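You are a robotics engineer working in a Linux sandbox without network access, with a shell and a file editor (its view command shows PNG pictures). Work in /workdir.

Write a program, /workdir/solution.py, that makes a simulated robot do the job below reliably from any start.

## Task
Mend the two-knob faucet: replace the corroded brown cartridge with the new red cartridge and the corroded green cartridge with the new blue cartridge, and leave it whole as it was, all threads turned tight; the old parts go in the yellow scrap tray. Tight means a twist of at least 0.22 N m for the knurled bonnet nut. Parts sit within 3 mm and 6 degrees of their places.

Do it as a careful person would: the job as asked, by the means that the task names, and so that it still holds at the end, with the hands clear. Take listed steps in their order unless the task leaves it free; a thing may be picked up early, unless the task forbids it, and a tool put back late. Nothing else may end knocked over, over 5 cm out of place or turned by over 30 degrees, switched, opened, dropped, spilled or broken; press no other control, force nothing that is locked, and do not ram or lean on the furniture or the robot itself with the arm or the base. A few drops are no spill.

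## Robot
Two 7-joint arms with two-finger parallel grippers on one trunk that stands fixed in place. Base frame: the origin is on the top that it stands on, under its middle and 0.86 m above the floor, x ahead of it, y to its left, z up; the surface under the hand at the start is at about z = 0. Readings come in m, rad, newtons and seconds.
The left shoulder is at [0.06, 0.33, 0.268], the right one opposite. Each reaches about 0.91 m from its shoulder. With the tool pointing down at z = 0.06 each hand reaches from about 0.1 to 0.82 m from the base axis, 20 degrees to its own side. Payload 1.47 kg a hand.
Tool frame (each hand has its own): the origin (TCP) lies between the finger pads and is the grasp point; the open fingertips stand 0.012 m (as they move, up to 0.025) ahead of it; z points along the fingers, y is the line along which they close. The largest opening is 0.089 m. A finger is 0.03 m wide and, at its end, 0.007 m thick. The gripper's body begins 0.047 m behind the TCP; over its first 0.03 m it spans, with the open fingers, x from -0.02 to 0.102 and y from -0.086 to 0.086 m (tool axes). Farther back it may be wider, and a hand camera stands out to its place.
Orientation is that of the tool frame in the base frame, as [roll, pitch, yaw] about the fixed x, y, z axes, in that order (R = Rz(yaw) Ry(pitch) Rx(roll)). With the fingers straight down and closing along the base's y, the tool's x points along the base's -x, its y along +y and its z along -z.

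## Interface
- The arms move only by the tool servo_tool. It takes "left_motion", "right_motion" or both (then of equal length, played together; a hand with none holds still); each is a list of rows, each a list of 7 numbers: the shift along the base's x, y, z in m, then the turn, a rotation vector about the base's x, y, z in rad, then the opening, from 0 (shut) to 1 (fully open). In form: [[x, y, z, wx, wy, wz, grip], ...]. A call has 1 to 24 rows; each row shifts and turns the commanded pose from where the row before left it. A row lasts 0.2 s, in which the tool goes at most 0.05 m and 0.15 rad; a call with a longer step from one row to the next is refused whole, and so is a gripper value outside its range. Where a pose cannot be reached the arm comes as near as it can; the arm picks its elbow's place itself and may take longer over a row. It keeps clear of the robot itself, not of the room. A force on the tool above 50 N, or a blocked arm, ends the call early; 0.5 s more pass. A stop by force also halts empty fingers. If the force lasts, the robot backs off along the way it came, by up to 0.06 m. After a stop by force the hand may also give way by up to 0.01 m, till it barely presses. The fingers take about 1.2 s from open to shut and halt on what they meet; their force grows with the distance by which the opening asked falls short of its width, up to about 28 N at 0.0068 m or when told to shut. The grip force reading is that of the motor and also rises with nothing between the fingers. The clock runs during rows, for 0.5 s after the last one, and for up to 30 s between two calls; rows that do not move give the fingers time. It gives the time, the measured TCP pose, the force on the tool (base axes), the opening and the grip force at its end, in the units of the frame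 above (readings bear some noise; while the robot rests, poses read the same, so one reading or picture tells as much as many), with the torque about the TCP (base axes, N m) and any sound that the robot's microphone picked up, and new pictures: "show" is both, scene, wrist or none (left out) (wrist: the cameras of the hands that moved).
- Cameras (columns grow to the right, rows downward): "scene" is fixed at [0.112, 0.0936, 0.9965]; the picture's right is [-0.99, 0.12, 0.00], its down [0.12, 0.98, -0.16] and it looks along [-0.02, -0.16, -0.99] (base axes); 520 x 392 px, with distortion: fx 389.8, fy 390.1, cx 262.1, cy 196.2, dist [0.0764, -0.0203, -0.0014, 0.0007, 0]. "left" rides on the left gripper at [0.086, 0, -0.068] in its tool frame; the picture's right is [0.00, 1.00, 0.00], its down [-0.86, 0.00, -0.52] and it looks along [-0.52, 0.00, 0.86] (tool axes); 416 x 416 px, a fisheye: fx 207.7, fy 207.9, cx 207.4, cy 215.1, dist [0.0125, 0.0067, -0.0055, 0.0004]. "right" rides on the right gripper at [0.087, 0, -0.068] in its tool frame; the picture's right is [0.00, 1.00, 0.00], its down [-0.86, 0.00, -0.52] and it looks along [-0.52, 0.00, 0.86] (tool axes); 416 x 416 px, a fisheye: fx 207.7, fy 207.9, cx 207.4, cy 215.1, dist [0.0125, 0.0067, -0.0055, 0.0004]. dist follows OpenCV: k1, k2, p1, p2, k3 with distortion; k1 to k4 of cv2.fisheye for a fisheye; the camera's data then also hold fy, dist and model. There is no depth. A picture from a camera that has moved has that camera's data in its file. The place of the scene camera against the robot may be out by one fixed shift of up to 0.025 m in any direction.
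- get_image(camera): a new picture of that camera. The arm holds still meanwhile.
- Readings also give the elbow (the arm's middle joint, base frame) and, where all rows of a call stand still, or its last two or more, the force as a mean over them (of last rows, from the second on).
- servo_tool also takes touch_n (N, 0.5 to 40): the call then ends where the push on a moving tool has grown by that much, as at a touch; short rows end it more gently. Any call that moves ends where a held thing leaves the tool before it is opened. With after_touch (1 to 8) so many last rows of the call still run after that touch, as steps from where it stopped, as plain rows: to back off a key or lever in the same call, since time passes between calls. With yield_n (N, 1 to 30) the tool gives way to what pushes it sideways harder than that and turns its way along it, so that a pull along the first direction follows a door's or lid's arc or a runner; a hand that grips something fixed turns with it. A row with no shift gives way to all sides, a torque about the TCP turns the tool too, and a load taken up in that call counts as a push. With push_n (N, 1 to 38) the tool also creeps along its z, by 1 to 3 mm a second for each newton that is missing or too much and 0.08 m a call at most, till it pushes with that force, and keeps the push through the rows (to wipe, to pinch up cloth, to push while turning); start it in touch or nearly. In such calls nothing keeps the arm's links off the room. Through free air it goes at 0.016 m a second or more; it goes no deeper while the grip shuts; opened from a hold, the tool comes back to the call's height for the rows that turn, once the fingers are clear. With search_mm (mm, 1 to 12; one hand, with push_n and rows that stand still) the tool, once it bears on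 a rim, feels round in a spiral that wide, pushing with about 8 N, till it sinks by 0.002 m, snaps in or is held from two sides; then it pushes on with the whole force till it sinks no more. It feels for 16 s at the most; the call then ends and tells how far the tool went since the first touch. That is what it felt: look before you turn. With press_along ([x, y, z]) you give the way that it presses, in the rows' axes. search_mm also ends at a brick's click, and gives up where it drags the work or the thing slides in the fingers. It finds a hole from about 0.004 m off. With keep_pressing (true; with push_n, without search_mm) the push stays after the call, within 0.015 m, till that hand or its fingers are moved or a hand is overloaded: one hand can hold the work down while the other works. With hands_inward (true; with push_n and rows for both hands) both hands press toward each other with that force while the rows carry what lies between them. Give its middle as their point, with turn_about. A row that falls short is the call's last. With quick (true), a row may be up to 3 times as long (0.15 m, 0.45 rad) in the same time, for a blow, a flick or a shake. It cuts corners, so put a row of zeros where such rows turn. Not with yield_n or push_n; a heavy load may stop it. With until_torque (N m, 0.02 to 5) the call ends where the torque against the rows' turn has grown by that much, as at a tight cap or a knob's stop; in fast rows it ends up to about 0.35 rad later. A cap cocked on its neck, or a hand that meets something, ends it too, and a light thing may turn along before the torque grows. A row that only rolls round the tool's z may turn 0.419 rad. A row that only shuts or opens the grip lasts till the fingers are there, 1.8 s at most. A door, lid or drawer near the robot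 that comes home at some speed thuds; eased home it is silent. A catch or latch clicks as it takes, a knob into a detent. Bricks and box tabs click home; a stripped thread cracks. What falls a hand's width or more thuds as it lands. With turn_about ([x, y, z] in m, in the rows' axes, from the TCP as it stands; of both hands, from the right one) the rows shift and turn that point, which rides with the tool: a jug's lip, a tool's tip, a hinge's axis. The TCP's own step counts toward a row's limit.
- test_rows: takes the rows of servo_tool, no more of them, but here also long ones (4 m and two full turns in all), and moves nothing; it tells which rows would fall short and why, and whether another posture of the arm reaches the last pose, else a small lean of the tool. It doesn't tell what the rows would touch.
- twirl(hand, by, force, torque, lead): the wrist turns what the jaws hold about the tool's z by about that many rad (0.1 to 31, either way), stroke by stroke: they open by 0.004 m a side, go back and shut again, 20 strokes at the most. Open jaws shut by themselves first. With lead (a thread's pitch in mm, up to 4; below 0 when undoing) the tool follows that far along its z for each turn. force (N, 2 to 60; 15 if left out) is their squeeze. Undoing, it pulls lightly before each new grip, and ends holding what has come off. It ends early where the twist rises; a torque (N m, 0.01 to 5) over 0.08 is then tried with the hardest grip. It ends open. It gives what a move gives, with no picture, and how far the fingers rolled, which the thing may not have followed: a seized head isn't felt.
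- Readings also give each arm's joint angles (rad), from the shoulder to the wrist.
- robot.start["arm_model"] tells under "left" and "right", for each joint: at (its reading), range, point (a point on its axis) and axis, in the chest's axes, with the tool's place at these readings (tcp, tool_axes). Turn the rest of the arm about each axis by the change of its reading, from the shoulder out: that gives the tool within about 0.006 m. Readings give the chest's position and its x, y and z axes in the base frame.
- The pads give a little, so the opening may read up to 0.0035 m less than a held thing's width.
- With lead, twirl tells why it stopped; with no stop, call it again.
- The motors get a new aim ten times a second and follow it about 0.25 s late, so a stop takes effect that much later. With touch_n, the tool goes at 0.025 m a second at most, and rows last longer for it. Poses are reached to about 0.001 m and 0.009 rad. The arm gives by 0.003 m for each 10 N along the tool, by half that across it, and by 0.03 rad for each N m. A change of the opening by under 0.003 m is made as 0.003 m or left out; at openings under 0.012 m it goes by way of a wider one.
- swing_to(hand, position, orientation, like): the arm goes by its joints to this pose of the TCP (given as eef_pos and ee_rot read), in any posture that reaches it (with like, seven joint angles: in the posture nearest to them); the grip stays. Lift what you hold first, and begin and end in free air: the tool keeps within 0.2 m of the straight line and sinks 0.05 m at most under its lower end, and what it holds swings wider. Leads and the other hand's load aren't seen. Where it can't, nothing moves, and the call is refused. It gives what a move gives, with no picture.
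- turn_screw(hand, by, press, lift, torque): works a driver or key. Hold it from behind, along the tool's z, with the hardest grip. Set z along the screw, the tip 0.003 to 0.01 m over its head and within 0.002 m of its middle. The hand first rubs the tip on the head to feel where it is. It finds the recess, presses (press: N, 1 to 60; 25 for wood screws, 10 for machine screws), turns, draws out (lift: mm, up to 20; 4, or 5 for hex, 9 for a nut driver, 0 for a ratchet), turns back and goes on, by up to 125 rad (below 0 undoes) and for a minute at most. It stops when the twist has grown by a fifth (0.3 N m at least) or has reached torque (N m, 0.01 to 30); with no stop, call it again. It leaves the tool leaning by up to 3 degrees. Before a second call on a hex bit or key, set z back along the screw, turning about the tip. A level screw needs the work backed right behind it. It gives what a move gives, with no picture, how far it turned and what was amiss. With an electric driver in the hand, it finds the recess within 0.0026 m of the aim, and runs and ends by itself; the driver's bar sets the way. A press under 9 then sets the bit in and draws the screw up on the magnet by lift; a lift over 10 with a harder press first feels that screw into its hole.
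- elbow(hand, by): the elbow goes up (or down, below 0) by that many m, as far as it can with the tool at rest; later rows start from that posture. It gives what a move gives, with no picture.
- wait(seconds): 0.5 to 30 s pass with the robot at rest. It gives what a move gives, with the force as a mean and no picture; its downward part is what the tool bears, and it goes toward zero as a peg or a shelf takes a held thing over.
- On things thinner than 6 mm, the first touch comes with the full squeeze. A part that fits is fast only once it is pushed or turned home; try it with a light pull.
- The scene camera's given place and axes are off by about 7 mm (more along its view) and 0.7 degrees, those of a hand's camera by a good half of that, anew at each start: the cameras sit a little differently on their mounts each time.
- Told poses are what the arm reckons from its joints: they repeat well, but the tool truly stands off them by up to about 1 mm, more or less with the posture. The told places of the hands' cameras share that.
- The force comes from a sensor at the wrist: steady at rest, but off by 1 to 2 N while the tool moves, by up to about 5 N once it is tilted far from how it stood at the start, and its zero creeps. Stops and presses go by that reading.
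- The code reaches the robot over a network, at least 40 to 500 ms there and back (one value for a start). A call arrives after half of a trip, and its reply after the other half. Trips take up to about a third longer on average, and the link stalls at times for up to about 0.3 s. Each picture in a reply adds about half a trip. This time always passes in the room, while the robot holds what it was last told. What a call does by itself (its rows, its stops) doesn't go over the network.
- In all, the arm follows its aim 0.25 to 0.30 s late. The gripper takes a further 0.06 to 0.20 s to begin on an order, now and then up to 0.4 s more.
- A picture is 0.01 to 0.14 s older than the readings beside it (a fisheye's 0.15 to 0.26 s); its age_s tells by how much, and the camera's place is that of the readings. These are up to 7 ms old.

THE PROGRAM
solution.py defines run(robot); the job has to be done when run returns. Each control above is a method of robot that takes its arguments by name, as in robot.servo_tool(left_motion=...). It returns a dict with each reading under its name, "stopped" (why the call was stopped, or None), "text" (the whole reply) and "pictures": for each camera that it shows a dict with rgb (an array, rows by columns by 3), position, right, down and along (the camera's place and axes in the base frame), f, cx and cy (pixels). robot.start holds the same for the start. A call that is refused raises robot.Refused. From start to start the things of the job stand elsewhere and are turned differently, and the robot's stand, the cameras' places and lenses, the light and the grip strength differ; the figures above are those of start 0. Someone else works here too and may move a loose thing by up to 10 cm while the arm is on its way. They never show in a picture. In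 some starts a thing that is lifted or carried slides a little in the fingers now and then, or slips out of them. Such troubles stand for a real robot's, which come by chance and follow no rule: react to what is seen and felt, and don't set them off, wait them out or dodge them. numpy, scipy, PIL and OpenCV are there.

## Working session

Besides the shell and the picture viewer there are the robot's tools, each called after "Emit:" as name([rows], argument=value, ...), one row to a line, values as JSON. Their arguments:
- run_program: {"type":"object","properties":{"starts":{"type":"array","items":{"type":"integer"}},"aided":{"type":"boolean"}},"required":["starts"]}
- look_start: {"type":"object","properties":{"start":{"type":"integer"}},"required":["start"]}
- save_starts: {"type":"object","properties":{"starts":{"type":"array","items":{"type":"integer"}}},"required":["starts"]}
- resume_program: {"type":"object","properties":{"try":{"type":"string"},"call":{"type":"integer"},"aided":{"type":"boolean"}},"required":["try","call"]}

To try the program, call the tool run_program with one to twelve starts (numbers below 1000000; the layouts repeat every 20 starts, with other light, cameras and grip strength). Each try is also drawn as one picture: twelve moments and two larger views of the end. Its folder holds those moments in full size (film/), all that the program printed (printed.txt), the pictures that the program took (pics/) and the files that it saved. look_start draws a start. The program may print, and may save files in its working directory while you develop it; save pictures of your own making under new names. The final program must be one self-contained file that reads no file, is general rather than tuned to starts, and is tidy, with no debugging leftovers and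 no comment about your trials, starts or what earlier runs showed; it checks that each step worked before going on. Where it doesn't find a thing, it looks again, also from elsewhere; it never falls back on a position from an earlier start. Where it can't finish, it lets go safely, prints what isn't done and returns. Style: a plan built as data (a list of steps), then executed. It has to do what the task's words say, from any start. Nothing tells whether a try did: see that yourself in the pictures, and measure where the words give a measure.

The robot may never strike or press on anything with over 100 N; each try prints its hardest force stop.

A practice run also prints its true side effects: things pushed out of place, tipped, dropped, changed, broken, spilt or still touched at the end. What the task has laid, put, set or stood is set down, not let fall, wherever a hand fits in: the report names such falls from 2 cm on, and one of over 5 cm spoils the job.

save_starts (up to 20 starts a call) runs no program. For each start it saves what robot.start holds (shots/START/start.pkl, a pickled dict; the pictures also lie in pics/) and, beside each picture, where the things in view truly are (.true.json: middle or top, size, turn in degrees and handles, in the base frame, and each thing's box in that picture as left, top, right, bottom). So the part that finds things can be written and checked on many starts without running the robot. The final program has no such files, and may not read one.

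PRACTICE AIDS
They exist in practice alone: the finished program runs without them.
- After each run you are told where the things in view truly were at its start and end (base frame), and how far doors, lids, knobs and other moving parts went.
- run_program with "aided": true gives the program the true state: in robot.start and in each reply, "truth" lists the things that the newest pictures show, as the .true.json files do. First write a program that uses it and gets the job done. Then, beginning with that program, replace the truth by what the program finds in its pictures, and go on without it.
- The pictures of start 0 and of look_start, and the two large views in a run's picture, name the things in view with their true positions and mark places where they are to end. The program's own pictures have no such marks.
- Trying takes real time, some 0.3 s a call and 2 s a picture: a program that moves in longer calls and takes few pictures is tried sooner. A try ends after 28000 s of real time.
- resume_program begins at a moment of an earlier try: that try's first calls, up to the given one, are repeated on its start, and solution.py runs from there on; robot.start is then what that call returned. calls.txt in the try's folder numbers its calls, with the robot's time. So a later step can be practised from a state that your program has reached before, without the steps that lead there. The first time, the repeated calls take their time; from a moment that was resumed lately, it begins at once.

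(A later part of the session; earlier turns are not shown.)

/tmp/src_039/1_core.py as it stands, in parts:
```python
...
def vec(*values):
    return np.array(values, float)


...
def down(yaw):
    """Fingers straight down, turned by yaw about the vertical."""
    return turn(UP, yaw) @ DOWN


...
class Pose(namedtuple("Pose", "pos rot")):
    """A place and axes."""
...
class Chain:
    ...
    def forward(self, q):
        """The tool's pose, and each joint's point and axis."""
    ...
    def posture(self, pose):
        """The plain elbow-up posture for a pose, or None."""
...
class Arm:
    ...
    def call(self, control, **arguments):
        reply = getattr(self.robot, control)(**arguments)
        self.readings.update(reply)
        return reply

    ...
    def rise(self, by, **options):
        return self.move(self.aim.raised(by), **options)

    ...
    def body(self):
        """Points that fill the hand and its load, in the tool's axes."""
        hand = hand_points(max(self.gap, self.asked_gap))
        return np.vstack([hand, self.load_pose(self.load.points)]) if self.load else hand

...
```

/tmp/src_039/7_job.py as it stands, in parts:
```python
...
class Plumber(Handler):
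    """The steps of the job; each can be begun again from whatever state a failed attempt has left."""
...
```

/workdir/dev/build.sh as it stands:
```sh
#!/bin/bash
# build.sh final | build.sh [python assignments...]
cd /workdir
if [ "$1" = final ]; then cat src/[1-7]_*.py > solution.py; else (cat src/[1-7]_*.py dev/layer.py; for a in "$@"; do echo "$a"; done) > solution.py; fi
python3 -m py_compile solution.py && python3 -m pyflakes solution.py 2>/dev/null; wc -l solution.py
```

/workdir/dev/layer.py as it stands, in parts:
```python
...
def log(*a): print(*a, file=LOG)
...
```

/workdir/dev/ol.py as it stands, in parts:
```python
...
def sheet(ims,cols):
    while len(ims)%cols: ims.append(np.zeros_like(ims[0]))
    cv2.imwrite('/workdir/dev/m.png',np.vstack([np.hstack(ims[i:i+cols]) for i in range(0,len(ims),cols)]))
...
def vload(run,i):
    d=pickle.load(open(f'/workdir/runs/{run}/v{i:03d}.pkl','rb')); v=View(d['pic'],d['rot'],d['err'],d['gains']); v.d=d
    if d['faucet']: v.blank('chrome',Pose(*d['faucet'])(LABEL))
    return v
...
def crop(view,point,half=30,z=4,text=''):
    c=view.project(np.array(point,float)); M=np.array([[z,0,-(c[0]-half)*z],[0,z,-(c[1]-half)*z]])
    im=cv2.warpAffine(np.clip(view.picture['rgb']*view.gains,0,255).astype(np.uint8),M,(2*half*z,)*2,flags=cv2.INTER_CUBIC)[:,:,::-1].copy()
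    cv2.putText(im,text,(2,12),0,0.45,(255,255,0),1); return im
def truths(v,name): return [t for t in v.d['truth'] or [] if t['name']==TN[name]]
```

```bash
cd /workdir; cat runs/040_start78/printed.txt | head -20; dev/S 040_start78 "take_off', 'cover" | cut -c1-250 | head -50
```

```text
take_off cover: the cover slipped out of the fingers
take_off cover: the cover is not found
take_off cover: the cover is not found
take_off cover: the cover is not found
take_off cover: the cover is not found
take_off cover: the cover is not found
take_off cover: the cover is not found
Not done: take_off cover; take_off red nut; scrap brown cartridge; insert red cartridge; screw_on red nut; take_off blue nut; scrap green cartridge; insert blue cartridge; screw_on blue nut; fit_cover cover; fit_knob red knob; fit_knob blue knob; sight_faucet; withdraw
===== ('take_off', 'cover') calls 277 t 383.9 real 06:04:08
     TROUBLE the cover slipped out of the fingers
   TROUBLE the cover slipped out of the fingers
> back_off 
      < ranked [('0.21', '[0.196 -0.061 0.027] tilt 42 ERR [ 2.6 -93.2 -25.6] tt 31 ty 101.0')]
      < ranked []
      < ranked [('0.21', '[0.165 0.072 0.027] tilt 39 ERR [-27.7 40.1 -26.5] tt 31 ty 101.0')]
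      < ranked []
      < ranked []
       TROUBLE the cover is not found
     TROUBLE the cover is not found
   TROUBLE the cover is not found
> back_off 
      < ranked []
      < ranked []
      < ranked [('0.26', '[0.169 -0.044 0.064] tilt 0 ERR [-23.6 -76. 11.] tt 31 ty 101.0'), ('0.19', '[0.195 0.016 0.067] tilt 31 ERR [ 2.2 -16. 14.4] ttilt 31 tyaw 101.
      < ranked []
      < ranked []
       TROUBLE the cover is not found
     TROUBLE the cover is not found
   TROUBLE the cover is not found
> back_off 
      < ranked []
      < ranked [('0.16', '[0.15 0.024 0.041] tilt 47 ERR [-42.8 -8.3 -12.1] tt 31 ty 101.0')]
      < ranked []
      < ranked [('0.26', '[0.169 -0.044 0.064] tilt 0 ERR [-23.5 -76.1 11.] tt 31 ty 101.0')]
      < ranked []
       TROUBLE the cover is not found
     TROUBLE the cover is not found
   TROUBLE the cover is not found
> back_off 
      < ranked []
      < ranked [('0.21', '[0.153 -0.034 0.064] tilt 0 ERR [-39.5 -66.3 11.] tt 31 ty 101.0')]
      < ranked []
      < ranked []
       TROUBLE the cover is not found
     TROUBLE the cover is not found
   TROUBLE the cover is not found
> back_off 
      < ranked []
      < ranked []
      < ranked [('0.25', '[0.169 -0.043 0.064] tilt 0 ERR [-23.9 -74.9 11.] tt 31 ty 101.0')]
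      < ranked []
       TROUBLE the cover is not found
     TROUBLE the cover is not found
   TROUBLE the cover is not found
> back_off 
      < ranked []
      < ranked [('0.16', '[0.192 0.031 0.064] tilt 0 ERR [-0.6 -0.6 11.] tt 31 ty 101.0')]
      < ranked []
```

```bash
cd /workdir; cat runs/040_start55/printed.txt | head; W=200 dev/L 040_start55 "screw_on', 'blue nut" | grep -v "view\|test:" | head -80
```

```text
screw_on blue nut: the jaws did not close on the blue nut
The faucet is mended.
===== ('screw_on', 'blue nut') calls 726 t 1096.8 real 06:23:53
> screw_on blue nut
  > take_off blue nut
    > park blue nut
  > bring blue nut 
    > stand_up blue nut
      > park blue nut
    > sight_faucet 
       #728 l t1099 5 [0.3572 0.0312 0.1901] j7 -2.41 F [-0.3, -0.3, -0.1] Tz -0.03 g 0.0 
       #732 l t1103 6 [0.357 -0.0893 0.1903] j7 -2.11 F [-0.4, 0.0, -0.2] Tz -0.04 g 0.0 
    < sight_faucet [0.3369 -0.0294 0. ] yaw -0.002 ERR [0.9 0.6] ty -90.0
    > pick blue nut 
      > take_up blue nut 
         #736 l t1108 5 [0.2438 -0.0986 0.1524] j7 -1.42 F [0.0, -0.2, 0.1] Tz -0.03 g 0.0517 
         #737 l t1112 2 {'touch_n': 8} [0.2438 -0.0984 0.0838] j7 -1.33 F [-0.3, -0.3, -0.2] Tz -0.03 g 0.0517 
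        > confirm left blue nut
        < confirm (False, 'q 0.05', '[0.244 -0.099 0.021] tilt 0 ERR [0.6 0.2 -0.5] tt 0 ty 141.0')
        > locate blue nut
           #741 l t1118 20 [0.2607 0.5697 0.3001] j7 -2.19 F [-0.4, -0.2, -0.3] Tz -0.04 g 0.0517 
           #742 r t1120 elbow 1 {'hand': 'right', 'by': 0.23483174654358802} [0.2602 -0.5694 0.3002] j7 -2.43 F [-0.4, -0.1, -0.4] Tz -0.02 g 0.0216 
           #744 r t1124 14 [0.2431 -0.0979 0.1706] j7 -1.29 F [-0.3, 0.0, -0.5] Tz -0.02 g 0.0216 
           #747 r t1128 elbow 1 {'hand': 'right', 'by': 0.078023484414525} [0.2429 -0.0978 0.1707] j7 -0.84 F [-0.4, 0.1, -0.5] Tz -0.03 g 0.0216 
           #749 r t1132 14 [0.2431 -0.0978 0.1708] j7 -2.25 F [-0.1, -0.1, -0.4] Tz -0.02 g 0.0216 
           #753 r t1140 24 [0.2428 -0.098 0.1704] j7 0.47 F [-0.3, 0.1, -0.3] Tz -0.02 g 0.0216 
           #754 r t1143 13 [0.243 -0.0975 0.1706] j7 1.87 F [-0.3, 0.4, -0.5] Tz -0.02 g 0.0216 
          > ranked blue nut 
          < ranked [('0.55', '[0.244 -0.101 0.021] tilt 0 ERR [0.7 -1.6 -0.5] tt 0 ty 141.0'), ('0.26', '[0.321 -0.042 0.053] tilt 0 ERR [-15.2 -63.3 -21.5] ttilt 0 tyaw 36.0')]
        < locate [0.244 -0.101 0.021] tilt 0 ERR [0.7 -1.6 -0.5] tt 0 ty 141.0
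         #757 r t1148 elbow 1 {'hand': 'right', 'by': 0.0655752266481116} [0.2429 -0.0979 0.1706] j7 2.28 F [-0.1, 0.0, -0.3] Tz -0.02 g 0.0216 
         #759 r t1151 7 [0.2431 -0.1 0.1529] j7 1.59 F [-0.4, 0.1, -0.3] Tz -0.01 g 0.0517 
         #760 r t1155 2 {'touch_n': 8} [0.2429 -0.0995 0.0844] j7 1.61 F [-0.3, 0.2, -0.5] Tz -0.02 g 0.0517 
        > confirm right blue nut
        < confirm (False, 'q -1.00', '[0.244 -0.101 0.021] tilt 0 ERR [-16.3 49.4 -0.5] tt 0 ty 145.0')
        > lower_around right blue nut 
           #763 r t1157 1 [0.2429 -0.0995 0.0847] j7 1.61 F [-0.4, 0.1, -0.4] Tz -0.02 g 0.0517 
           #764 r t1158 1 [0.2434 -0.1006 0.0837] j7 1.59 F [-0.6, 0.0, 0.0] Tz -0.02 g 0.0517 
           #765 r t1161 1 {'touch_n': 5} [0.2426 -0.101 0.039] j7 1.61 F [-0.3, 0.1, -0.4] Tz -0.02 g 0.0517 
           #766 r t1162 1 [0.2447 -0.1004 0.0391] j7 1.62 F [0.0, 0.1, -0.1] Tz -0.02 g 0.0517 
           #767 r t1163 1 [0.2432 -0.1008 0.0389] j7 1.63 F [-0.2, 0.1, -0.4] Tz -0.01 g 0.0517 
         #768 r t1165 1 [0.2433 -0.1005 0.039] j7 1.61 F [0.1, 0.1, -0.7] Tz -0.03 g 0.0 
         TROUBLE the jaws did not close on the blue nut
       TROUBLE the jaws did not close on the blue nut
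     TROUBLE the jaws did not close on the blue nut
   TROUBLE the jaws did not close on the blue nut
> back_off 
   #769 r t1167 8 [0.2431 -0.1009 0.1798] j7 1.59 F [-0.3, 0.1, -1.0] Tz -0.01 g 0.0 
> screw_on blue nut
  > take_off blue nut
    > park blue nut
      > locate blue nut
         #771 r t1174 20 [0.2434 -0.1008 0.1692] j7 -0.50 F [-0.6, -0.2, -0.8] Tz -0.01 g 0.0888 
         #775 r t1179 14 [0.2433 -0.1001 0.1691] j7 -1.91 F [-0.5, -0.5, -0.2] Tz -0.01 g 0.0888 
         #779 r t1187 24 [0.244 -0.1005 0.1687] j7 0.82 F [-0.6, -0.1, -0.6] Tz -0.02 g 0.0888 
         #780 r t1190 13 [0.2437 -0.1009 0.1692] j7 2.26 F [-0.1, 0.1, -0.4] Tz -0.02 g 0.0888 
        > ranked blue nut 
        < ranked [('0.70', '[0.26 -0.151 0.021] tilt 0 ERR [-0.2 -0.9 -0.5] tt 0 ty 145.0'), ('0.26', '[0.321 -0.061 0.053] tilt 0 ERR [-14.9 -81.8 -21.5] ttilt 0 tyaw 36.0')]
         #784 r t1200 24 [0.2592 -0.1511 0.1684] j7 -0.56 F [-0.1, 0.4, -0.5] Tz -0.02 g 0.0888 
         #785 r t1201 1 [0.2593 -0.1509 0.1685] j7 -0.56 F [0.1, 0.3, -0.8] Tz -0.02 g 0.0888 
         #789 r t1206 14 [0.2595 -0.151 0.1684] j7 -1.93 F [-0.5, 0.1, -0.5] Tz -0.02 g 0.0888 
         #793 r t1214 24 [0.2597 -0.1512 0.1681] j7 0.71 F [-0.1, 0.3, -0.6] Tz -0.02 g 0.0888 
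         #794 r t1218 13 [0.2598 -0.1515 0.1691] j7 2.11 F [-0.4, 0.2, -0.7] Tz -0.03 g 0.0888 
        > ranked blue nut 
        < ranked [('0.78', '[0.26 -0.151 0.021] tilt 0 ERR [-0.1 -1.4 -0.5] tt 0 ty 145.0'), ('0.28', '[0.328 -0.094 0.053] tilt 0 ERR [67.6 55.8 32.5] ttilt 0 tyaw 145.0')]
      < locate [0.26 -0.151 0.021] tilt 0 ERR [-0.1 -1.4 -0.5] tt 0 ty 145.0
  > bring blue nut 
    > stand_up blue nut
      > park blue nut
    > sight_faucet 
       #798 r t1227 24 [0.3246 -0.0314 0.1829] j7 -0.67 F [-0.6, -0.3, -0.8] Tz -0.01 g 0.0888 
       #799 r t1231 13 [0.358 0.0312 0.1901] j7 -2.27 F [0.0, 0.0, -0.6] Tz -0.02 g 0.0888 
       #803 r t1234 5 [0.3569 -0.0896 0.1894] j7 -2.39 F [-0.5, 0.1, -0.5] Tz -0.02 g 0.0888 
    < sight_faucet [0.3362 -0.0314 0. ] yaw -0.003 ERR [0.2 -1.4] ty -90.0
    > pick blue nut 
      > take_up blue nut 
         #806 r t1238 1 [0.3572 -0.0893 0.1897] j7 -2.39 F [-0.3, 0.4, -0.4] Tz -0.02 g 0.0521 
         #808 r t1244 24 [0.2999 -0.1264 0.1525] j7 0.58 F [-0.5, 0.4, -0.5] Tz -0.02 g 0.0521 
         #809 r t1248 16 [0.2599 -0.1516 0.1527] j7 2.49 F [0.4, 0.7, -0.3] Tz -0.02 g 0.0521 
         #810 r t1251 2 {'touch_n': 8} [0.2594 -0.1519 0.0843] j7 2.49 F [-0.1, -0.2, -0.7] Tz -0.01 g 0.0521 
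        > confirm right blue nut
        < confirm (True, 'q 0.87', '[0.259 -0.152 0.021] tilt 0 ERR [-0.8 -1.6 -0.5] tt 0 ty 145.0')
```

```bash
cd /workdir; W=200 dev/L 040_start78 "take_off', 'cover" | head -50; ls runs/040_start78/film
```

```text
===== ('take_off', 'cover') calls 277 t 383.9 real 06:04:08
> take_off cover
  > take_hold cover
     #278 l t385 1 [0.1836 0.0887 0.0846] j7 2.24 F [0.4, 0.5, -0.4] Tz -0.01 g 0.0451 
     #280 l t391 24 [0.2405 0.0137 0.1837] j7 -0.42 F [0.3, 0.7, -0.5] Tz 0.0 g 0.0451 
     #281 l t394 14 [0.2743 -0.0309 0.18 ] j7 -2.12 F [0.7, 0.6, -0.2] Tz 0.0 g 0.0451 
    > lower_around left cover 
       #282 l t395 1 [0.2742 -0.0307 0.18 ] j7 -2.12 F [0.8, 0.6, -0.2] Tz 0.0 g 0.0451 
       #283 l t398 2 {'touch_n': 5} [0.2745 -0.0304 0.1347] j7 -2.11 F [0.4, 0.3, -0.2] Tz 0.0 g 0.0451 
     #284 l t399 1 [0.2746 -0.0305 0.1348] j7 -2.11 F [0.5, 0.6, -0.2] Tz -0.03 g 0.0206 
   #285 l t401 7 [0.2745 -0.0302 0.2151] j7 -2.12 F [0.5, 0.6, -2.9] Tz -0.01 g 0.0206 
  > park cover
     #287 l t407 24 [0.2615 0.0161 0.2136] j7 0.65 F [0.4, 0.5, -2.7] Tz 0.0 g 0.0206 
     #288 l t408 2 [0.2604 0.0202 0.2142] j7 0.89 F [0.4, 0.5, -2.7] Tz 0.0 g 0.0206 
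     #289 l t414 6 {'touch_n': 8} [0.154 0.0196 0.1465] j7 1.07 F [0.2, 0.5, -0.4] Tz 0.0 g 0.0 the held thing left the tool 
     TROUBLE the cover slipped out of the fingers
   TROUBLE the cover slipped out of the fingers
> back_off 
   #290 l t415 2 [0.1535 0.02 0.1802] j7 1.06 F [0.2, 0.6, -0.5] Tz -0.01 g 0.0 
> take_off cover
  > park cover
    > locate cover
       #292 l t419 17 [0.26 0.5695 0.2997] j7 -1.47 F [0.2, 0.3, -0.5] Tz 0.0 g 0.0886 
       #293 r t421 elbow 1 {'hand': 'right', 'by': 0.1576889290191421} [0.2608 -0.5697 0.3004] j7 -2.46 F [0.5, -0.5, -0.1] Tz 0.02 g 0.022 
       #295 r t426 17 [0.1902 0.0194 0.2405] j7 -1.16 F [0.4, -0.6, 0.1] Tz 0.02 g 0.0889 
       view 38 
       #298 r t429 elbow 1 {'hand': 'right', 'by': 0.16219043573187708} [0.1904 0.0197 0.2409] j7 -0.47 F [0.1, -0.6, -0.3] Tz 0.03 g 0.0889 
       #300 r t432 14 [0.1903 0.0194 0.2404] j7 -2.00 F [0.1, -0.8, -0.1] Tz 0.01 g 0.0889 
       view 39 
       #304 r t438 17 [0.2601 -0.57 0.3005] j7 -1.99 F [0.4, -0.7, 0.1] Tz 0.03 g 0.0889 
       #305 l t440 elbow 1 {'hand': 'left', 'by': 0.23372178636152902} [0.2607 0.5695 0.2998] j7 -2.44 F [0.3, 0.7, -0.4] Tz 0.01 g 0.0886 
       #307 l t444 16 [0.1904 0.0203 0.2398] j7 -1.22 F [0.6, 0.5, -0.5] Tz 0.01 g 0.0886 
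       view 40 
      > ranked cover 
      < ranked [('0.21', '[0.196 -0.061 0.027] tilt 42 ERR [ 2.6 -93.2 -25.6] tt 31 ty 101.0')]
       #310 l t455 elbow 1 {'hand': 'left', 'by': 0.15613320064488678} [0.1902 0.0205 0.2396] j7 -0.55 F [0.4, 0.5, -0.4] Tz 0.0 g 0.0886 
       #312 l t459 16 [0.26 0.5705 0.2999] j7 -1.78 F [0.1, 0.5, -0.4] Tz 0.0 g 0.0886 
       #313 r t461 elbow 1 {'hand': 'right', 'by': 0.07033187942425201} [0.2607 -0.5695 0.3003] j7 -2.47 F [0.0, -0.5, -0.3] Tz 0.01 g 0.0889 
       #315 r t464 15 [0.1899 -0.0654 0.2405] j7 -1.32 F [0.2, -0.4, -0.2] Tz 0.04 g 0.0889 
       view 41 
       #318 r t468 elbow 1 {'hand': 'right', 'by': 0.15756161817554393} [0.1907 -0.0654 0.2411] j7 -0.59 F [0.1, -0.8, 0.0] Tz 0.02 g 0.0889 
       #320 r t471 14 [0.1903 -0.0656 0.2402] j7 -2.01 F [0.2, -0.7, -0.2] Tz 0.01 g 0.0889 
       view 42 
       #324 r t476 15 [0.2604 -0.5703 0.3006] j7 -1.89 F [0.3, -0.9, 0.0] Tz 0.03 g 0.0889 
       #325 l t478 elbow 1 {'hand': 'left', 'by': 0.12514776438553804} [0.2602 0.5701 0.3 ] j7 -2.46 F [0.0, 0.9, -0.5] Tz 0.0 g 0.0886 
       #327 l t482 18 [0.19 -0.0657 0.24 ] j7 -1.07 F [0.2, 0.6, -0.4] Tz 0.0 g 0.0886 
       view 43 
      > ranked cover 
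      < ranked []
       #330 l t493 elbow 1 {'hand': 'left', 'by': 0.15276213114687492} [0.1906 -0.0648 0.2399] j7 -0.44 F [0.4, 0.6, -0.4] Tz 0.0 g 0.0886 
00_0s.png
01_51s.png
02_90s.png
03_153s.png
04_247s.png
05_346s.png
06_547s.png
07_714s.png
08_882s.png
09_1106s.png
10_1295s.png
11_1513s.png
```

View /workdir/runs/040_start78/film.png

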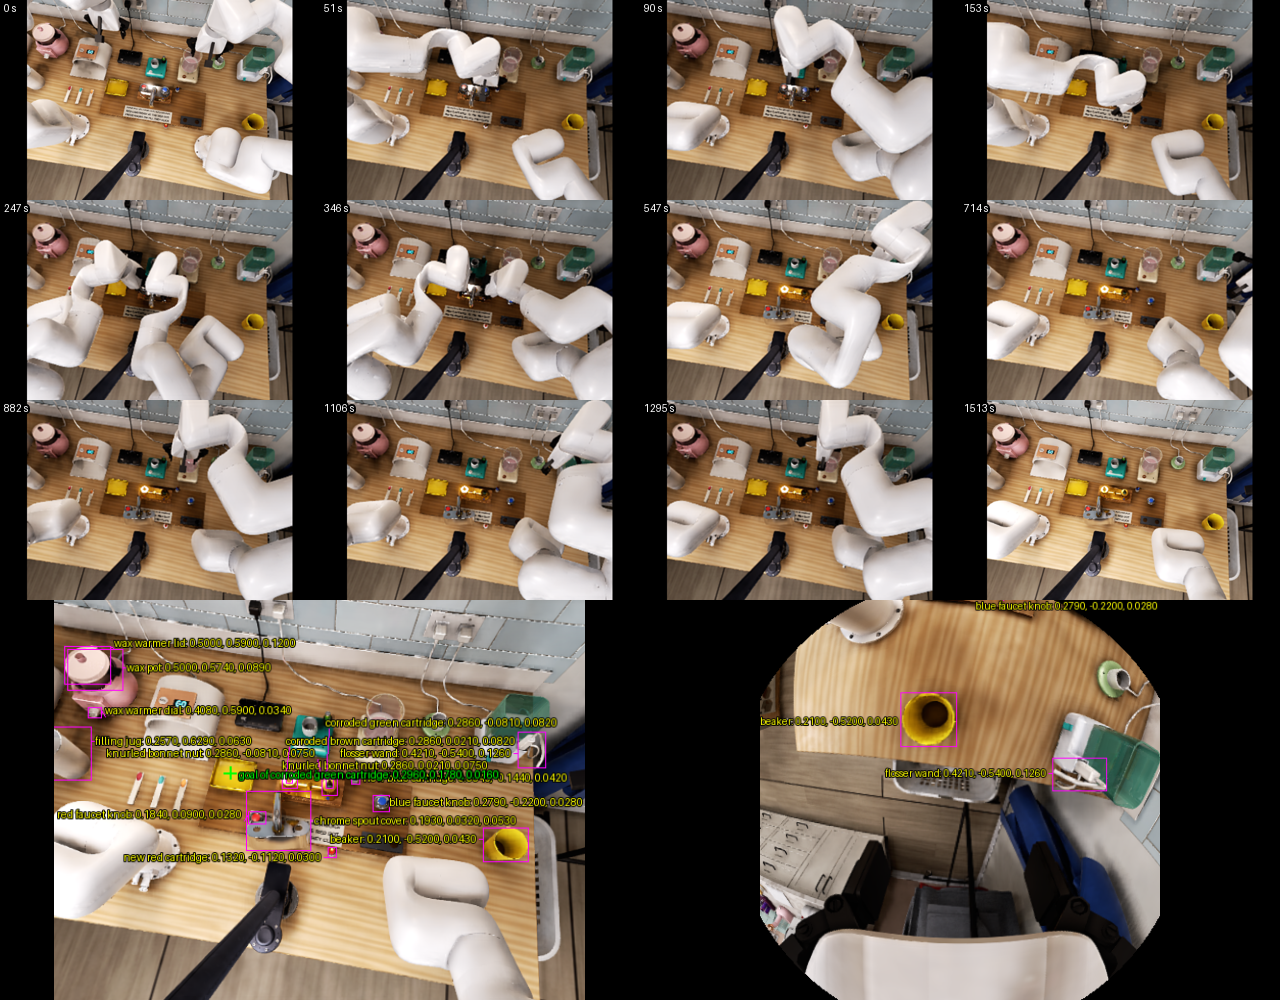

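```bash
cd /workdir; cat > /tmp/a.py <<'E'
exec(open('/workdir/dev/ol.py').read())
run='040_start78'
ims=[]
for i in (38,39,40,41,42,43):
    v=vload(run,i); t=truths(v,'cover'); 
    if i==38: print(t)
    ims.append(crop(v,(0.185,0.03,0.04),half=100,z=2,text=str(i)))
sheet(ims,3)
E
python3 /tmp/a.py
```

```text
[{'name': 'chrome spout cover', 'centre': [0.193, 0.032, 0.053], 'size': [0.156, 0.123, 0.104], 'yaw': 101.0, 'tilt': 31, 'foot_top_z': [-0.023, 0.13]}]
```

View /workdir/dev/m.png

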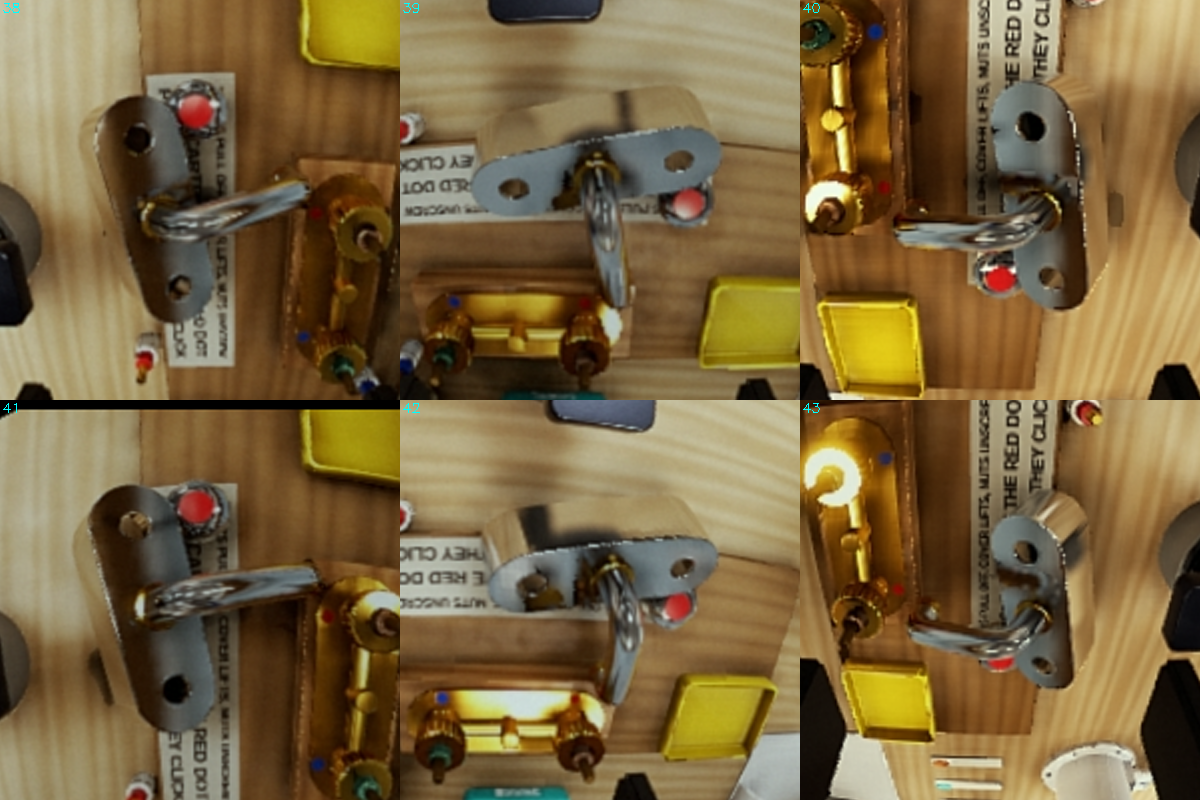

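```bash
cd /workdir; cat runs/040_start64/printed.txt | head -5;  W=230 dev/L 040_start64 "stand_up', 'red" | grep -v "view\|ranked" | head -60
```

```text
take_off blue knob: no hand finds a way to hold the faucet down
take_off blue knob: no hand finds a way to hold the faucet down
take_off blue knob: no hand finds a way to hold the faucet down
take_off blue knob: no hand finds a way to hold the faucet down
take_off blue knob: no hand finds a way to hold the faucet down
===== ('stand_up', 'red cartridge') calls 145 t 191.4 real 05:58:18
> stand_up red cartridge
  > park red cartridge
  > pick red cartridge
    > take_up red cartridge 
       #146 r t194 1 [0.1901 -0.225 0.1718] j7 1.70 F [0.0, -0.3, -0.2] Tz 0.0 g 0.0313 
       #148 r t200 24 [0.3353 -0.1764 0.1598] j7 -0.91 F [0.0, -0.3, 0.0] Tz -0.01 g 0.0313 
       #149 r t203 12 [0.411 -0.151 0.1591] j7 -2.42 F [0.0, -0.4, -0.4] Tz -0.01 g 0.0313 
       #150 r t206 2 {'touch_n': 8} [0.4105 -0.1516 0.0889] j7 -2.42 F [-0.1, -0.4, 0.1] Tz 0.0 g 0.0313 
      > confirm right red cartridge
      < confirm (True, 'q 0.78', '[0.422 -0.152 0.026] tilt 55 ERR [-1. -1. -0.4] tt 50 ty -87.0')
      > lower_around right red cartridge 
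         #153 r t208 1 [0.4105 -0.1514 0.0891] j7 -2.46 F [0.0, -0.2, 0.1] Tz 0.0 g 0.0313 
         #154 r t209 1 [0.4096 -0.1525 0.0879] j7 -2.46 F [-0.1, 0.1, 0.1] Tz -0.01 g 0.0313 
         #155 r t210 1 [0.4083 -0.151 0.0869] j7 -2.45 F [0.1, 0.0, -0.5] Tz 0.01 g 0.0313 
         #156 r t213 1 {'touch_n': 5} [0.4091 -0.1517 0.0421] j7 -2.47 F [0.0, -0.4, 0.1] Tz 0.01 g 0.0313 
         #157 r t213 1 [0.4091 -0.1518 0.0422] j7 -2.49 F [0.0, -0.2, -0.1] Tz 0.0 g 0.0313 
       #158 r t215 1 [0.4091 -0.1518 0.0422] j7 -2.49 F [0.0, -0.1, 0.2] Tz -0.01 g 0.0201 
       #159 r t216 3 [0.4084 -0.1522 0.0631] j7 -2.48 F [0.0, 0.0, -0.4] Tz -0.01 g 0.0201 
  > park red cartridge
     #161 r t220 11 [0.2994 0.0298 0.1755] j7 -1.38 F [0.1, -0.2, -0.5] Tz 0.01 g 0.0201 
     #162 r t228 7 {'touch_n': 8} [0.2315 0.1433 0.0688] j7 -1.14 F [0.2, -0.3, -0.4] Tz 0.01 g 0.0201 
    > set_down right 
       #163 r t230 3 {'touch_n': 2.5} [0.2311 0.1431 0.0459] j7 -1.26 F [-0.3, 0.0, 0.2] Tz 0.0 g 0.0201 TOUCH 
       #164 r t231 1 [0.232 0.1432 0.0459] j7 -1.26 F [-0.1, -0.1, -0.1] Tz -0.01 g 0.0309 
       #165 r t232 3 [0.232 0.1429 0.0909] j7 -1.02 F [0.3, -0.3, -0.3] Tz 0.02 g 0.0309 
    > confirm right red cartridge
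    < confirm (True, 'q 0.81', '[0.232 0.14 0.022] tilt 90 ERR [0.4 0.6 0.3] tt 90 ty -180.0')
  > pick red cartridge
    > take_up red cartridge 
       #169 r t239 22 [0.26 -0.5695 0.3002] j7 -1.86 F [0.0, 0.1, 0.0] Tz -0.01 g 0.0309 
       #170 l t240 1 [0.2575 0.5678 0.3019] j7 -2.25 F [0.1, 0.4, 0.0] Tz 0.0 g 0.0313 
       #172 l t244 12 [0.2299 0.1365 0.162] j7 -0.57 F [-0.2, 0.0, 0.0] Tz -0.04 g 0.0313 
       #173 l t248 2 {'touch_n': 8} [0.23 0.1358 0.0905] j7 -0.27 F [0.1, -0.2, 0.2] Tz -0.02 g 0.0313 
      > confirm left red cartridge
      < confirm (True, 'q 0.74', '[0.231 0.14 0.022] tilt 90 ERR [-0.6 1.4 0.3] tt 90 ty -180.0')
      > lower_around left red cartridge 
         #176 l t251 1 [0.2291 0.1367 0.0904] j7 -0.28 F [-0.1, -0.1, 0.1] Tz -0.03 g 0.0313 
         #177 l t251 1 [0.231 0.1383 0.0889] j7 -0.28 F [-0.3, -0.1, 0.2] Tz -0.05 g 0.0313 
         #178 l t252 1 [0.2312 0.1393 0.0889] j7 -0.28 F [0.1, 0.2, -0.1] Tz -0.02 g 0.0313 
         #179 l t255 1 {'touch_n': 5} [0.2313 0.1388 0.0438] j7 -0.04 F [0.0, -0.1, -0.1] Tz -0.03 g 0.0313 
       #180 l t256 1 [0.2315 0.1386 0.0438] j7 -0.04 F [0.2, 0.0, 0.4] Tz -0.02 g 0.0197 
       #181 l t257 3 [0.2312 0.1391 0.0638] j7 -0.13 F [-0.1, 0.1, -0.2] Tz -0.04 g 0.0197 
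  > park red cartridge
     #183 l t260 5 [0.2314 0.1262 0.1299] j7 -0.73 F [0.1, -0.1, -0.4] Tz -0.02 g 0.0197 
     #184 l t266 15 {'touch_n': 8} [0.2313 0.0705 0.0693] j7 -2.69 F [0.1, 0.5, -0.2] Tz -0.01 g 0.0197 
    > set_down left 
       #185 l t268 3 {'touch_n': 2.5} [0.2311 0.0704 0.0429] j7 -2.88 F [-0.3, 1.0, 0.9] Tz 0.0 g 0.0197 TOUCH 
       #186 l t270 1 [0.2311 0.0704 0.0429] j7 -2.88 F [0.0, 0.3, 0.0] Tz -0.01 g 0.0309 
       #187 l t271 3 [0.2308 0.0706 0.0878] j7 -2.56 F [0.1, 0.2, -0.1] Tz -0.02 g 0.0309 
    > confirm left red cartridge
    < confirm (True, 'q 0.36', '[0.231 0.051 0.042] tilt 0 ERR [-0.7 1.7 0.] tt 0 ty -170.0')
===== ('stand_up', 'blue cartridge') calls 189 t 272.1 real 06:00:10
> stand_up blue cartridge
  > park blue cartridge
  > pick blue cartridge
    > take_up blue cartridge 
         test: left hand FS: row 1 (row 1: BODY; short by 0.064 m and 0.0 rad; another posture of the arm reaches the last pose)
         test: left hand FS: row 1 (row 1: BODY; short by 0.064 m and 0.0 rad; another posture of the arm reaches the last pose)
         test: left hand FS: row 1 (row 1: BODY; short by 0.064 m and 0.0 rad; another posture of the arm reaches the last pose)
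```

```bash
cd /workdir; cat runs/040_start69/printed.txt | head -5;  W=230 dev/L 040_start69 "stand_up', 'red" | grep -v "view\|ranked" | awk '/test:/{n++; if(n%4!=1) next} {print}' | head -120 | tail -90
```

```text
take_off blue knob: no hand finds a way to the blue knob
take_off blue knob: no hand finds a way to the blue knob
take_off blue knob: no hand finds a way to the blue knob
take_off blue knob: no hand finds a way to the blue knob
take_off blue knob: no hand finds a way to the blue knob
    > confirm left blue cartridge
    < confirm (True, 'q 0.61', '[0.307 -0.159 0.022] tilt 90 ERR [0.3 -2. 0.3] tt 90 ty -135.0')
  > pick blue cartridge
    > take_up blue cartridge 
       #179 l t306 23 [0.2592 0.5709 0.2995] j7 -1.41 F [-0.3, -0.1, 0.6] Tz 0.0 g 0.0317 
       #180 r t308 1 [0.2585 -0.5688 0.3021] j7 -1.97 F [0.2, -0.5, 0.8] Tz 0.01 g 0.0312 
       #181 r t310 elbow 1 {'hand': 'right', 'by': 0.07397076411982778} [0.2588 -0.5688 0.3014] j7 -2.45 F [0.1, -0.1, 1.1] Tz 0.01 g 0.0312 
       #183 r t314 13 [0.304 -0.1561 0.1608] j7 -1.53 F [-0.3, -0.3, 0.8] Tz 0.08 g 0.0312 
       #184 r t318 2 {'touch_n': 8} [0.3048 -0.1562 0.0904] j7 -1.39 F [-0.3, -0.6, 1.5] Tz 0.09 g 0.0312 
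      > confirm right blue cartridge
      < confirm (True, 'q 0.49', '[0.308 -0.156 0.022] tilt 90 ERR [1. 0.7 0.3] tt 90 ty -135.0')
      > lower_around right blue cartridge 
         #187 r t321 1 [0.3053 -0.154 0.0905] j7 -1.39 F [-0.2, -0.2, 1.1] Tz 0.07 g 0.0312 
         #188 r t322 1 [0.3063 -0.1549 0.0893] j7 -1.38 F [-0.2, -0.4, 1.3] Tz 0.07 g 0.0312 
         #189 r t323 1 [0.3076 -0.155 0.0882] j7 -1.39 F [0.0, -0.9, 1.3] Tz 0.09 g 0.0312 
         #190 r t325 1 {'touch_n': 5} [0.307 -0.155 0.0433] j7 -1.29 F [0.2, -0.5, 1.2] Tz 0.07 g 0.0312 
       #191 r t327 1 [0.307 -0.1547 0.0435] j7 -1.29 F [0.0, -0.6, 1.4] Tz 0.08 g 0.0195 
       #192 r t329 3 [0.3072 -0.1545 0.0638] j7 -1.32 F [-0.4, -0.5, 0.7] Tz 0.09 g 0.0195 
  > park blue cartridge
     #194 r t332 8 [0.2692 -0.118 0.0788] j7 -1.79 F [0.2, -0.8, 0.5] Tz -0.04 g 0.0195 
     #195 r t336 8 {'touch_n': 8} [0.2312 -0.0807 0.0687] j7 -2.68 F [-0.3, -0.9, 0.7] Tz -0.07 g 0.0195 
    > set_down right 
       #196 r t338 3 {'touch_n': 2.5} [0.2319 -0.0809 0.0436] j7 -2.86 F [-0.3, -1.7, 2.4] Tz -0.01 g 0.0195 TOUCH 
       #197 r t340 1 [0.2318 -0.0809 0.0435] j7 -2.86 F [0.0, -0.8, 0.6] Tz -0.02 g 0.0307 
       #198 r t343 3 [0.2307 -0.0809 0.0877] j7 -2.73 F [-0.1, -0.7, 0.2] Tz -0.03 g 0.0307 
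    > confirm right blue cartridge
    < confirm (True, 'q 0.37', '[0.232 -0.06 0.042] tilt 0 ERR [0.5 0.2 0.] tt 0 ty 138.0')
===== ('take_off', 'blue knob') calls 200 t 343.9 real 06:01:56
> take_off blue knob
  > pull_off blue knob
    > sight_faucet 
         test: right hand FS: row 3, 4, 5, 6, 7, 8 (row 3: joint 2, 7 at its end (1 is at the shoulder); short by 0.02 m and 0.035 rad; another posture of the arm reaches the last pose)
       noway right [0.26 -0.57 0.3] wrist [0.26 -0.57 0.55] x [-0.2 1. 0.]
         test: right hand FS: row 5, 6, 7, 8 (row 5: joint 6, 7 at its end (1 is at the shoulder); short by 0.06 m and 0.122 rad; another posture of the arm reaches the last pose)
       noway right [0.26 -0.57 0.3] wrist [0.26 -0.57 0.55] x [0.6 0.8 0.]
       #210 r t354 21 [0.2596 -0.5704 0.2993] j7 -2.55 F [0.3, -0.4, 0.8] Tz 0.01 g 0.0307 
       #211 l t355 elbow 1 {'hand': 'left', 'by': 0.256235842103884} [0.2592 0.5707 0.2997] j7 -2.12 F [-0.5, -0.1, 0.2] Tz 0.0 g 0.0317 ['left hand out of reach, approached as far as the arm can: row 1']
       #213 l t360 15 [0.3541 0.0799 0.1896] j7 -2.27 F [-0.3, 0.1, 0.4] Tz 0.0 g 0.0317 
       #217 l t364 5 [0.3537 -0.0399 0.1899] j7 -2.28 F [-0.2, -0.1, 0.2] Tz 0.0 g 0.0317 
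    < sight_faucet [0.3356 0.0181 0. ] yaw 0.001 ERR [0.6 -1.9] ty -90.0
    > hold_board left
       #220 l t368 1 [0.3537 -0.04 0.1898] j7 -2.29 F [-0.3, -0.2, 0.0] Tz 0.0 g 0.0 
       #222 l t374 24 [0.3425 0.0268 0.1876] j7 0.51 F [-0.3, -0.8, 0.5] Tz 0.0 g 0.0 
       #223 l t377 14 [0.3361 0.0651 0.1864] j7 1.99 F [-0.2, -1.4, 0.4] Tz 0.01 g 0.0 
       #224 l t379 1 {'touch_n': 5} [0.3362 0.0655 0.1563] j7 1.92 F [-0.4, -1.5, 0.5] Tz 0.02 g 0.0 
     #225 r t381 elbow 1 {'hand': 'right', 'by': 0.06462295397442785} [0.2599 -0.5702 0.2991] j7 -2.94 F [0.1, -0.6, 1.2] Tz 0.01 g 0.0307 
       test: right hand FS: row 11, 12, 13, 14, 15, 16 (row 11: joint 5, 7 at its end (1 is at the shoulder); short by 0.018 m and 0.244 rad; another posture of the arm reaches the last pose)
     noway right [0.3357 -0.0329 0.163] wrist [0.3357 -0.0329 0.413] x [0. -1. 0.]
     TROUBLE no hand finds a way to the blue knob
   TROUBLE no hand finds a way to the blue knob
> back_off 
   #230 l t384 2 [0.3366 0.0642 0.1799] j7 1.99 F [-0.3, -1.4, 0.7] Tz 0.01 g 0.0 
> take_off blue knob
  > pull_off blue knob
    > sight_faucet 
       #232 l t391 24 [0.3479 0.0728 0.1873] j7 -0.47 F [-0.4, -0.1, 0.5] Tz 0.0 g 0.0889 
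       #233 l t395 14 [0.3549 0.0781 0.191] j7 -1.90 F [-0.3, 0.1, 0.6] Tz 0.0 g 0.0889 
       #237 l t399 5 [0.3548 -0.0419 0.1909] j7 -1.86 F [-0.2, 0.3, 0.4] Tz 0.0 g 0.0889 
    < sight_faucet [0.3349 0.0178 0. ] yaw -0.001 ERR [-0.1 -2.2] ty -90.0
    > hold_board left
       #240 l t403 1 [0.3549 -0.0414 0.1907] j7 -1.86 F [-0.2, 0.3, 0.5] Tz 0.0 g 0.0 
       #242 l t409 24 [0.3408 0.0296 0.1889] j7 0.72 F [-0.5, -0.6, 0.7] Tz 0.01 g 0.0 
       #243 l t412 13 [0.3337 0.0662 0.1874] j7 2.06 F [-0.5, -1.4, 0.3] Tz 0.03 g 0.0 
       #244 l t415 1 {'touch_n': 5} [0.3339 0.0664 0.1581] j7 2.00 F [-0.4, -1.4, 0.5] Tz 0.03 g 0.0 
       test: right hand FS: row 11, 12, 13, 14, 15, 16 (row 11: joint 5, 7 at its end (1 is at the shoulder); short by 0.018 m and 0.244 rad; another posture of the arm reaches the last pose)
     noway right [0.3348 -0.0332 0.163] wrist [0.3348 -0.0332 0.413] x [-0. -1. 0.]
     TROUBLE no hand finds a way to the blue knob
   TROUBLE no hand finds a way to the blue knob
> back_off 
   #249 l t418 2 [0.3334 0.0668 0.1816] j7 2.06 F [-0.3, -1.7, 0.9] Tz 0.01 g 0.0 
> take_off blue knob
  > pull_off blue knob
    > sight_faucet 
       #251 l t425 24 [0.3464 0.0738 0.1881] j7 -0.37 F [-0.2, -0.4, 0.2] Tz -0.02 g 0.0889 
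       #252 l t429 14 [0.354 0.0781 0.1923] j7 -1.79 F [0.0, -0.3, 0.4] Tz 0.0 g 0.0889 
       #255 l t432 elbow 1 {'hand': 'left', 'by': 0.08514068240456263} [0.3545 0.0774 0.1917] j7 -2.30 F [-0.1, -0.1, 0.6] Tz -0.01 g 0.0889 
       #257 l t435 5 [0.3551 -0.0415 0.192] j7 -2.27 F [-0.4, 0.0, 0.5] Tz -0.01 g 0.0889 
    < sight_faucet [0.3353 0.018 0. ] yaw -0.000 ERR [0.3 -2.] ty -90.0
    > hold_board left
       #260 l t441 1 [0.3539 -0.0425 0.1921] j7 -2.27 F [-0.3, -0.1, 0.3] Tz 0.0 g 0.0 
       #262 l t447 24 [0.3412 0.0288 0.1901] j7 0.60 F [-0.5, -0.9, 0.5] Tz 0.01 g 0.0 
       #263 l t450 13 [0.3336 0.0669 0.1886] j7 2.00 F [-0.2, -1.3, 0.9] Tz 0.01 g 0.0 
       #264 l t452 1 {'touch_n': 5} [0.3335 0.0667 0.1598] j7 1.94 F [-0.5, -1.7, 0.5] Tz 0.04 g 0.0 
       test: right hand FS: row 11, 12, 13, 14, 15, 16 (row 11: joint 5, 7 at its end (1 is at the shoulder); short by 0.018 m and 0.244 rad; another posture of the arm reaches the last pose)
     noway right [0.3353 -0.033 0.163] wrist [0.3353 -0.033 0.413] x [-0. -1. 0.]
     TROUBLE no hand finds a way to the blue knob
   TROUBLE no hand finds a way to the blue knob
> back_off 
   #269 l t455 2 [0.3318 0.0667 0.1832] j7 2.01 F [-0.4, -1.1, 0.8] Tz 0.02 g 0.0 
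> take_off blue knob
```

```bash
cd /workdir; cat > /tmp/exp.py <<'E'
def probe(self, side):
    arm = self.arms[side == 'left']
    log('range', arm.chain.low, arm.chain.high)
    log('joints', arm.joints, 'posture', arm.chain.posture(arm.pose), 'elbow', self.readings[side + '_elbow'], 'pos', arm.pos, np.round(arm.rot, 2).tolist())
    arm.rise(0.04)
    log('joints', arm.joints, 'posture', arm.chain.posture(arm.pose), 'elbow', self.readings[side + '_elbow'], 'pos', arm.pos)
    goal = Pose(vec(0.26, arm.sign * 0.57, 0.3), down(arm.sign * 1.4))
    q = arm.chain.posture(goal)
    for s in np.linspace(0, 1, 11):
        p = arm.chain.forward(arm.joints + s * (q - arm.joints))[0]; log(s, p.pos, p(arm.body())[:, 2].min())
    r = arm.call('swing_to', hand=side, position=list(map(float, goal.pos)), orientation=list(map(float, Rotation.from_matrix(goal.rot).as_euler('xyz'))), like=list(map(float, q)))
    log(r['text']); log('joints', arm.joints, 'wanted', q)
    arm.aim = arm.pose
    for k in range(3):
        goal = Pose(vec(0.3, arm.sign * (0.0 + 0.1 * k), 0.19), down(arm.sign * (-1.6 + 1.6 * k)))
        q = arm.chain.posture(goal)
        r = arm.call('swing_to', hand=side, position=list(map(float, goal.pos)), orientation=list(map(float, Rotation.from_matrix(goal.rot).as_euler('xyz'))), like=list(map(float, q)))
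        log('joints', arm.joints, 'wanted', q, arm.pos - goal.pos)
Plumber.probe = lambda self: probe(self, SIDE)
E
dev/build.sh "RESUME='/workdir/runs/040_start69/state03.pkl'" "$(cat /tmp/exp.py)" "SIDE='right'" "STEPS=[('probe',)]"
```

```text
1814 solution.py
```

Emit:
resume_program(try="040_start69", call=200, aided=true)

```text
start 69: the program ran to its end; ended at 366 s after 5 calls; force stops 0; side effects: none; picture: runs/041_start69/film.png
truly, at the start (base frame, m): new red cartridge middle [0.21, 0.012, 0.042], turned 24.0 degrees; new blue cartridge middle [0.155, -0.059, 0.01], turned -94.0 degrees; chrome spout cover middle [0.301, 0.02, 0.096], turned -90.0 degrees; red faucet knob middle [0.335, 0.071, 0.106], turned -90.0 degrees; blue faucet knob middle [0.335, -0.031, 0.106], turned -90.0 degrees; scrap top [0.345, 0.228, 0.016], turned -90.0 degrees; yellow scrap tray middle [0.345, 0.228, 0.023], turned -90.0 degrees; shaker start key middle [0.46, 0.065, 0.035], slid to -0.0 (shut 0.0, open 0.003); battery charger middle [0.543, 0.2, 0.024], turned -90.0 degrees; nail lamp timer key middle [0.498, 0.438, 0.086], slid to -0.0 (shut 0.0, open 0.003); shaker cradle middle [0.505, 0.048, 0.049], turned to -0.0 degrees (shut 0.0, open 8.0); faucet body middle [0.335, 0.02, 0.045], turned -90.0 degrees; nail lamp middle [0.483, 0.41, 0.042], turned -90.0 degrees; brush washer key middle [0.46, -0.12, 0.038], slid to -0.0 (shut 0.0, open 0.003); polish shaker middle [0.498, 0.04, 0.03], turned -90.0 degrees; rechargeable battery middle [0.536, 0.004, 0.058], turned 0.0 degrees
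truly, at the end (base frame, m): new red cartridge middle [0.21, 0.012, 0.042], turned 24.0 degrees; new blue cartridge middle [0.232, -0.06, 0.042], turned 138.0 degrees; chrome spout cover middle [0.301, 0.02, 0.096], turned -90.0 degrees; red faucet knob middle [0.335, 0.071, 0.106], turned -90.0 degrees; blue faucet knob middle [0.335, -0.031, 0.106], turned -90.0 degrees; scrap top [0.345, 0.228, 0.016], turned -90.0 degrees; brush washer key middle [0.46, -0.12, 0.038], slid to -0.0 (shut 0.0, open 0.003); faucet body middle [0.335, 0.02, 0.045], turned -90.0 degrees; filling jug middle [0.307, 0.679, 0.063], turned 100.0 degrees; brush washer middle [0.513, -0.14, 0.073], turned -90.0 degrees; faucet repair board middle [0.295, 0.02, 0.02], turned -90.0 degrees; gel nail swatch middle [0.272, 0.48, 0.004], turned 0.0 degrees; beaker middle [0.26, -0.47, 0.043], turned 0.0 degrees; gel nail swatch middle [0.272, 0.42, 0.004], turned 0.0 degrees; rechargeable battery middle [0.536, 0.004, 0.058], turned 0.0 degrees; flosser switch middle [0.492, -0.435, 0.038], turned to -0.0 degrees (shut 0.0, open 50.0)
truly, parts that move: shaker start key slides from 0 (shut) to 3 (open) mm: -0 at the start, -0 to -0 on the way, -0 at the end; nail lamp timer key slides from 0 (shut) to 3 (open) mm: -0 at the start, -0 to -0 on the way, -0 at the end; shaker cradle turns from 0 (shut) to 8 (open) degrees: -0 at the start, -0 to -0 on the way, -0 at the end; brush washer key slides from 0 (shut) to 3 (open) mm: -0 at the start, -0 to -0 on the way, -0 at the end; flosser switch turns from 0 (shut) to 50 (open) degrees: -0 at the start, -0 to -0 on the way, -0 at the end; wax warmer dial turns from 0 (shut) to 200 (open) degrees: 0 at the start, 0 to 0 on the way, 0 at the end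; wax warmer lid turns from 0 (shut) to 105 (open) degrees: -0 at the start, -0 to -0 on the way, -0 at the end
The faucet is mended.
```

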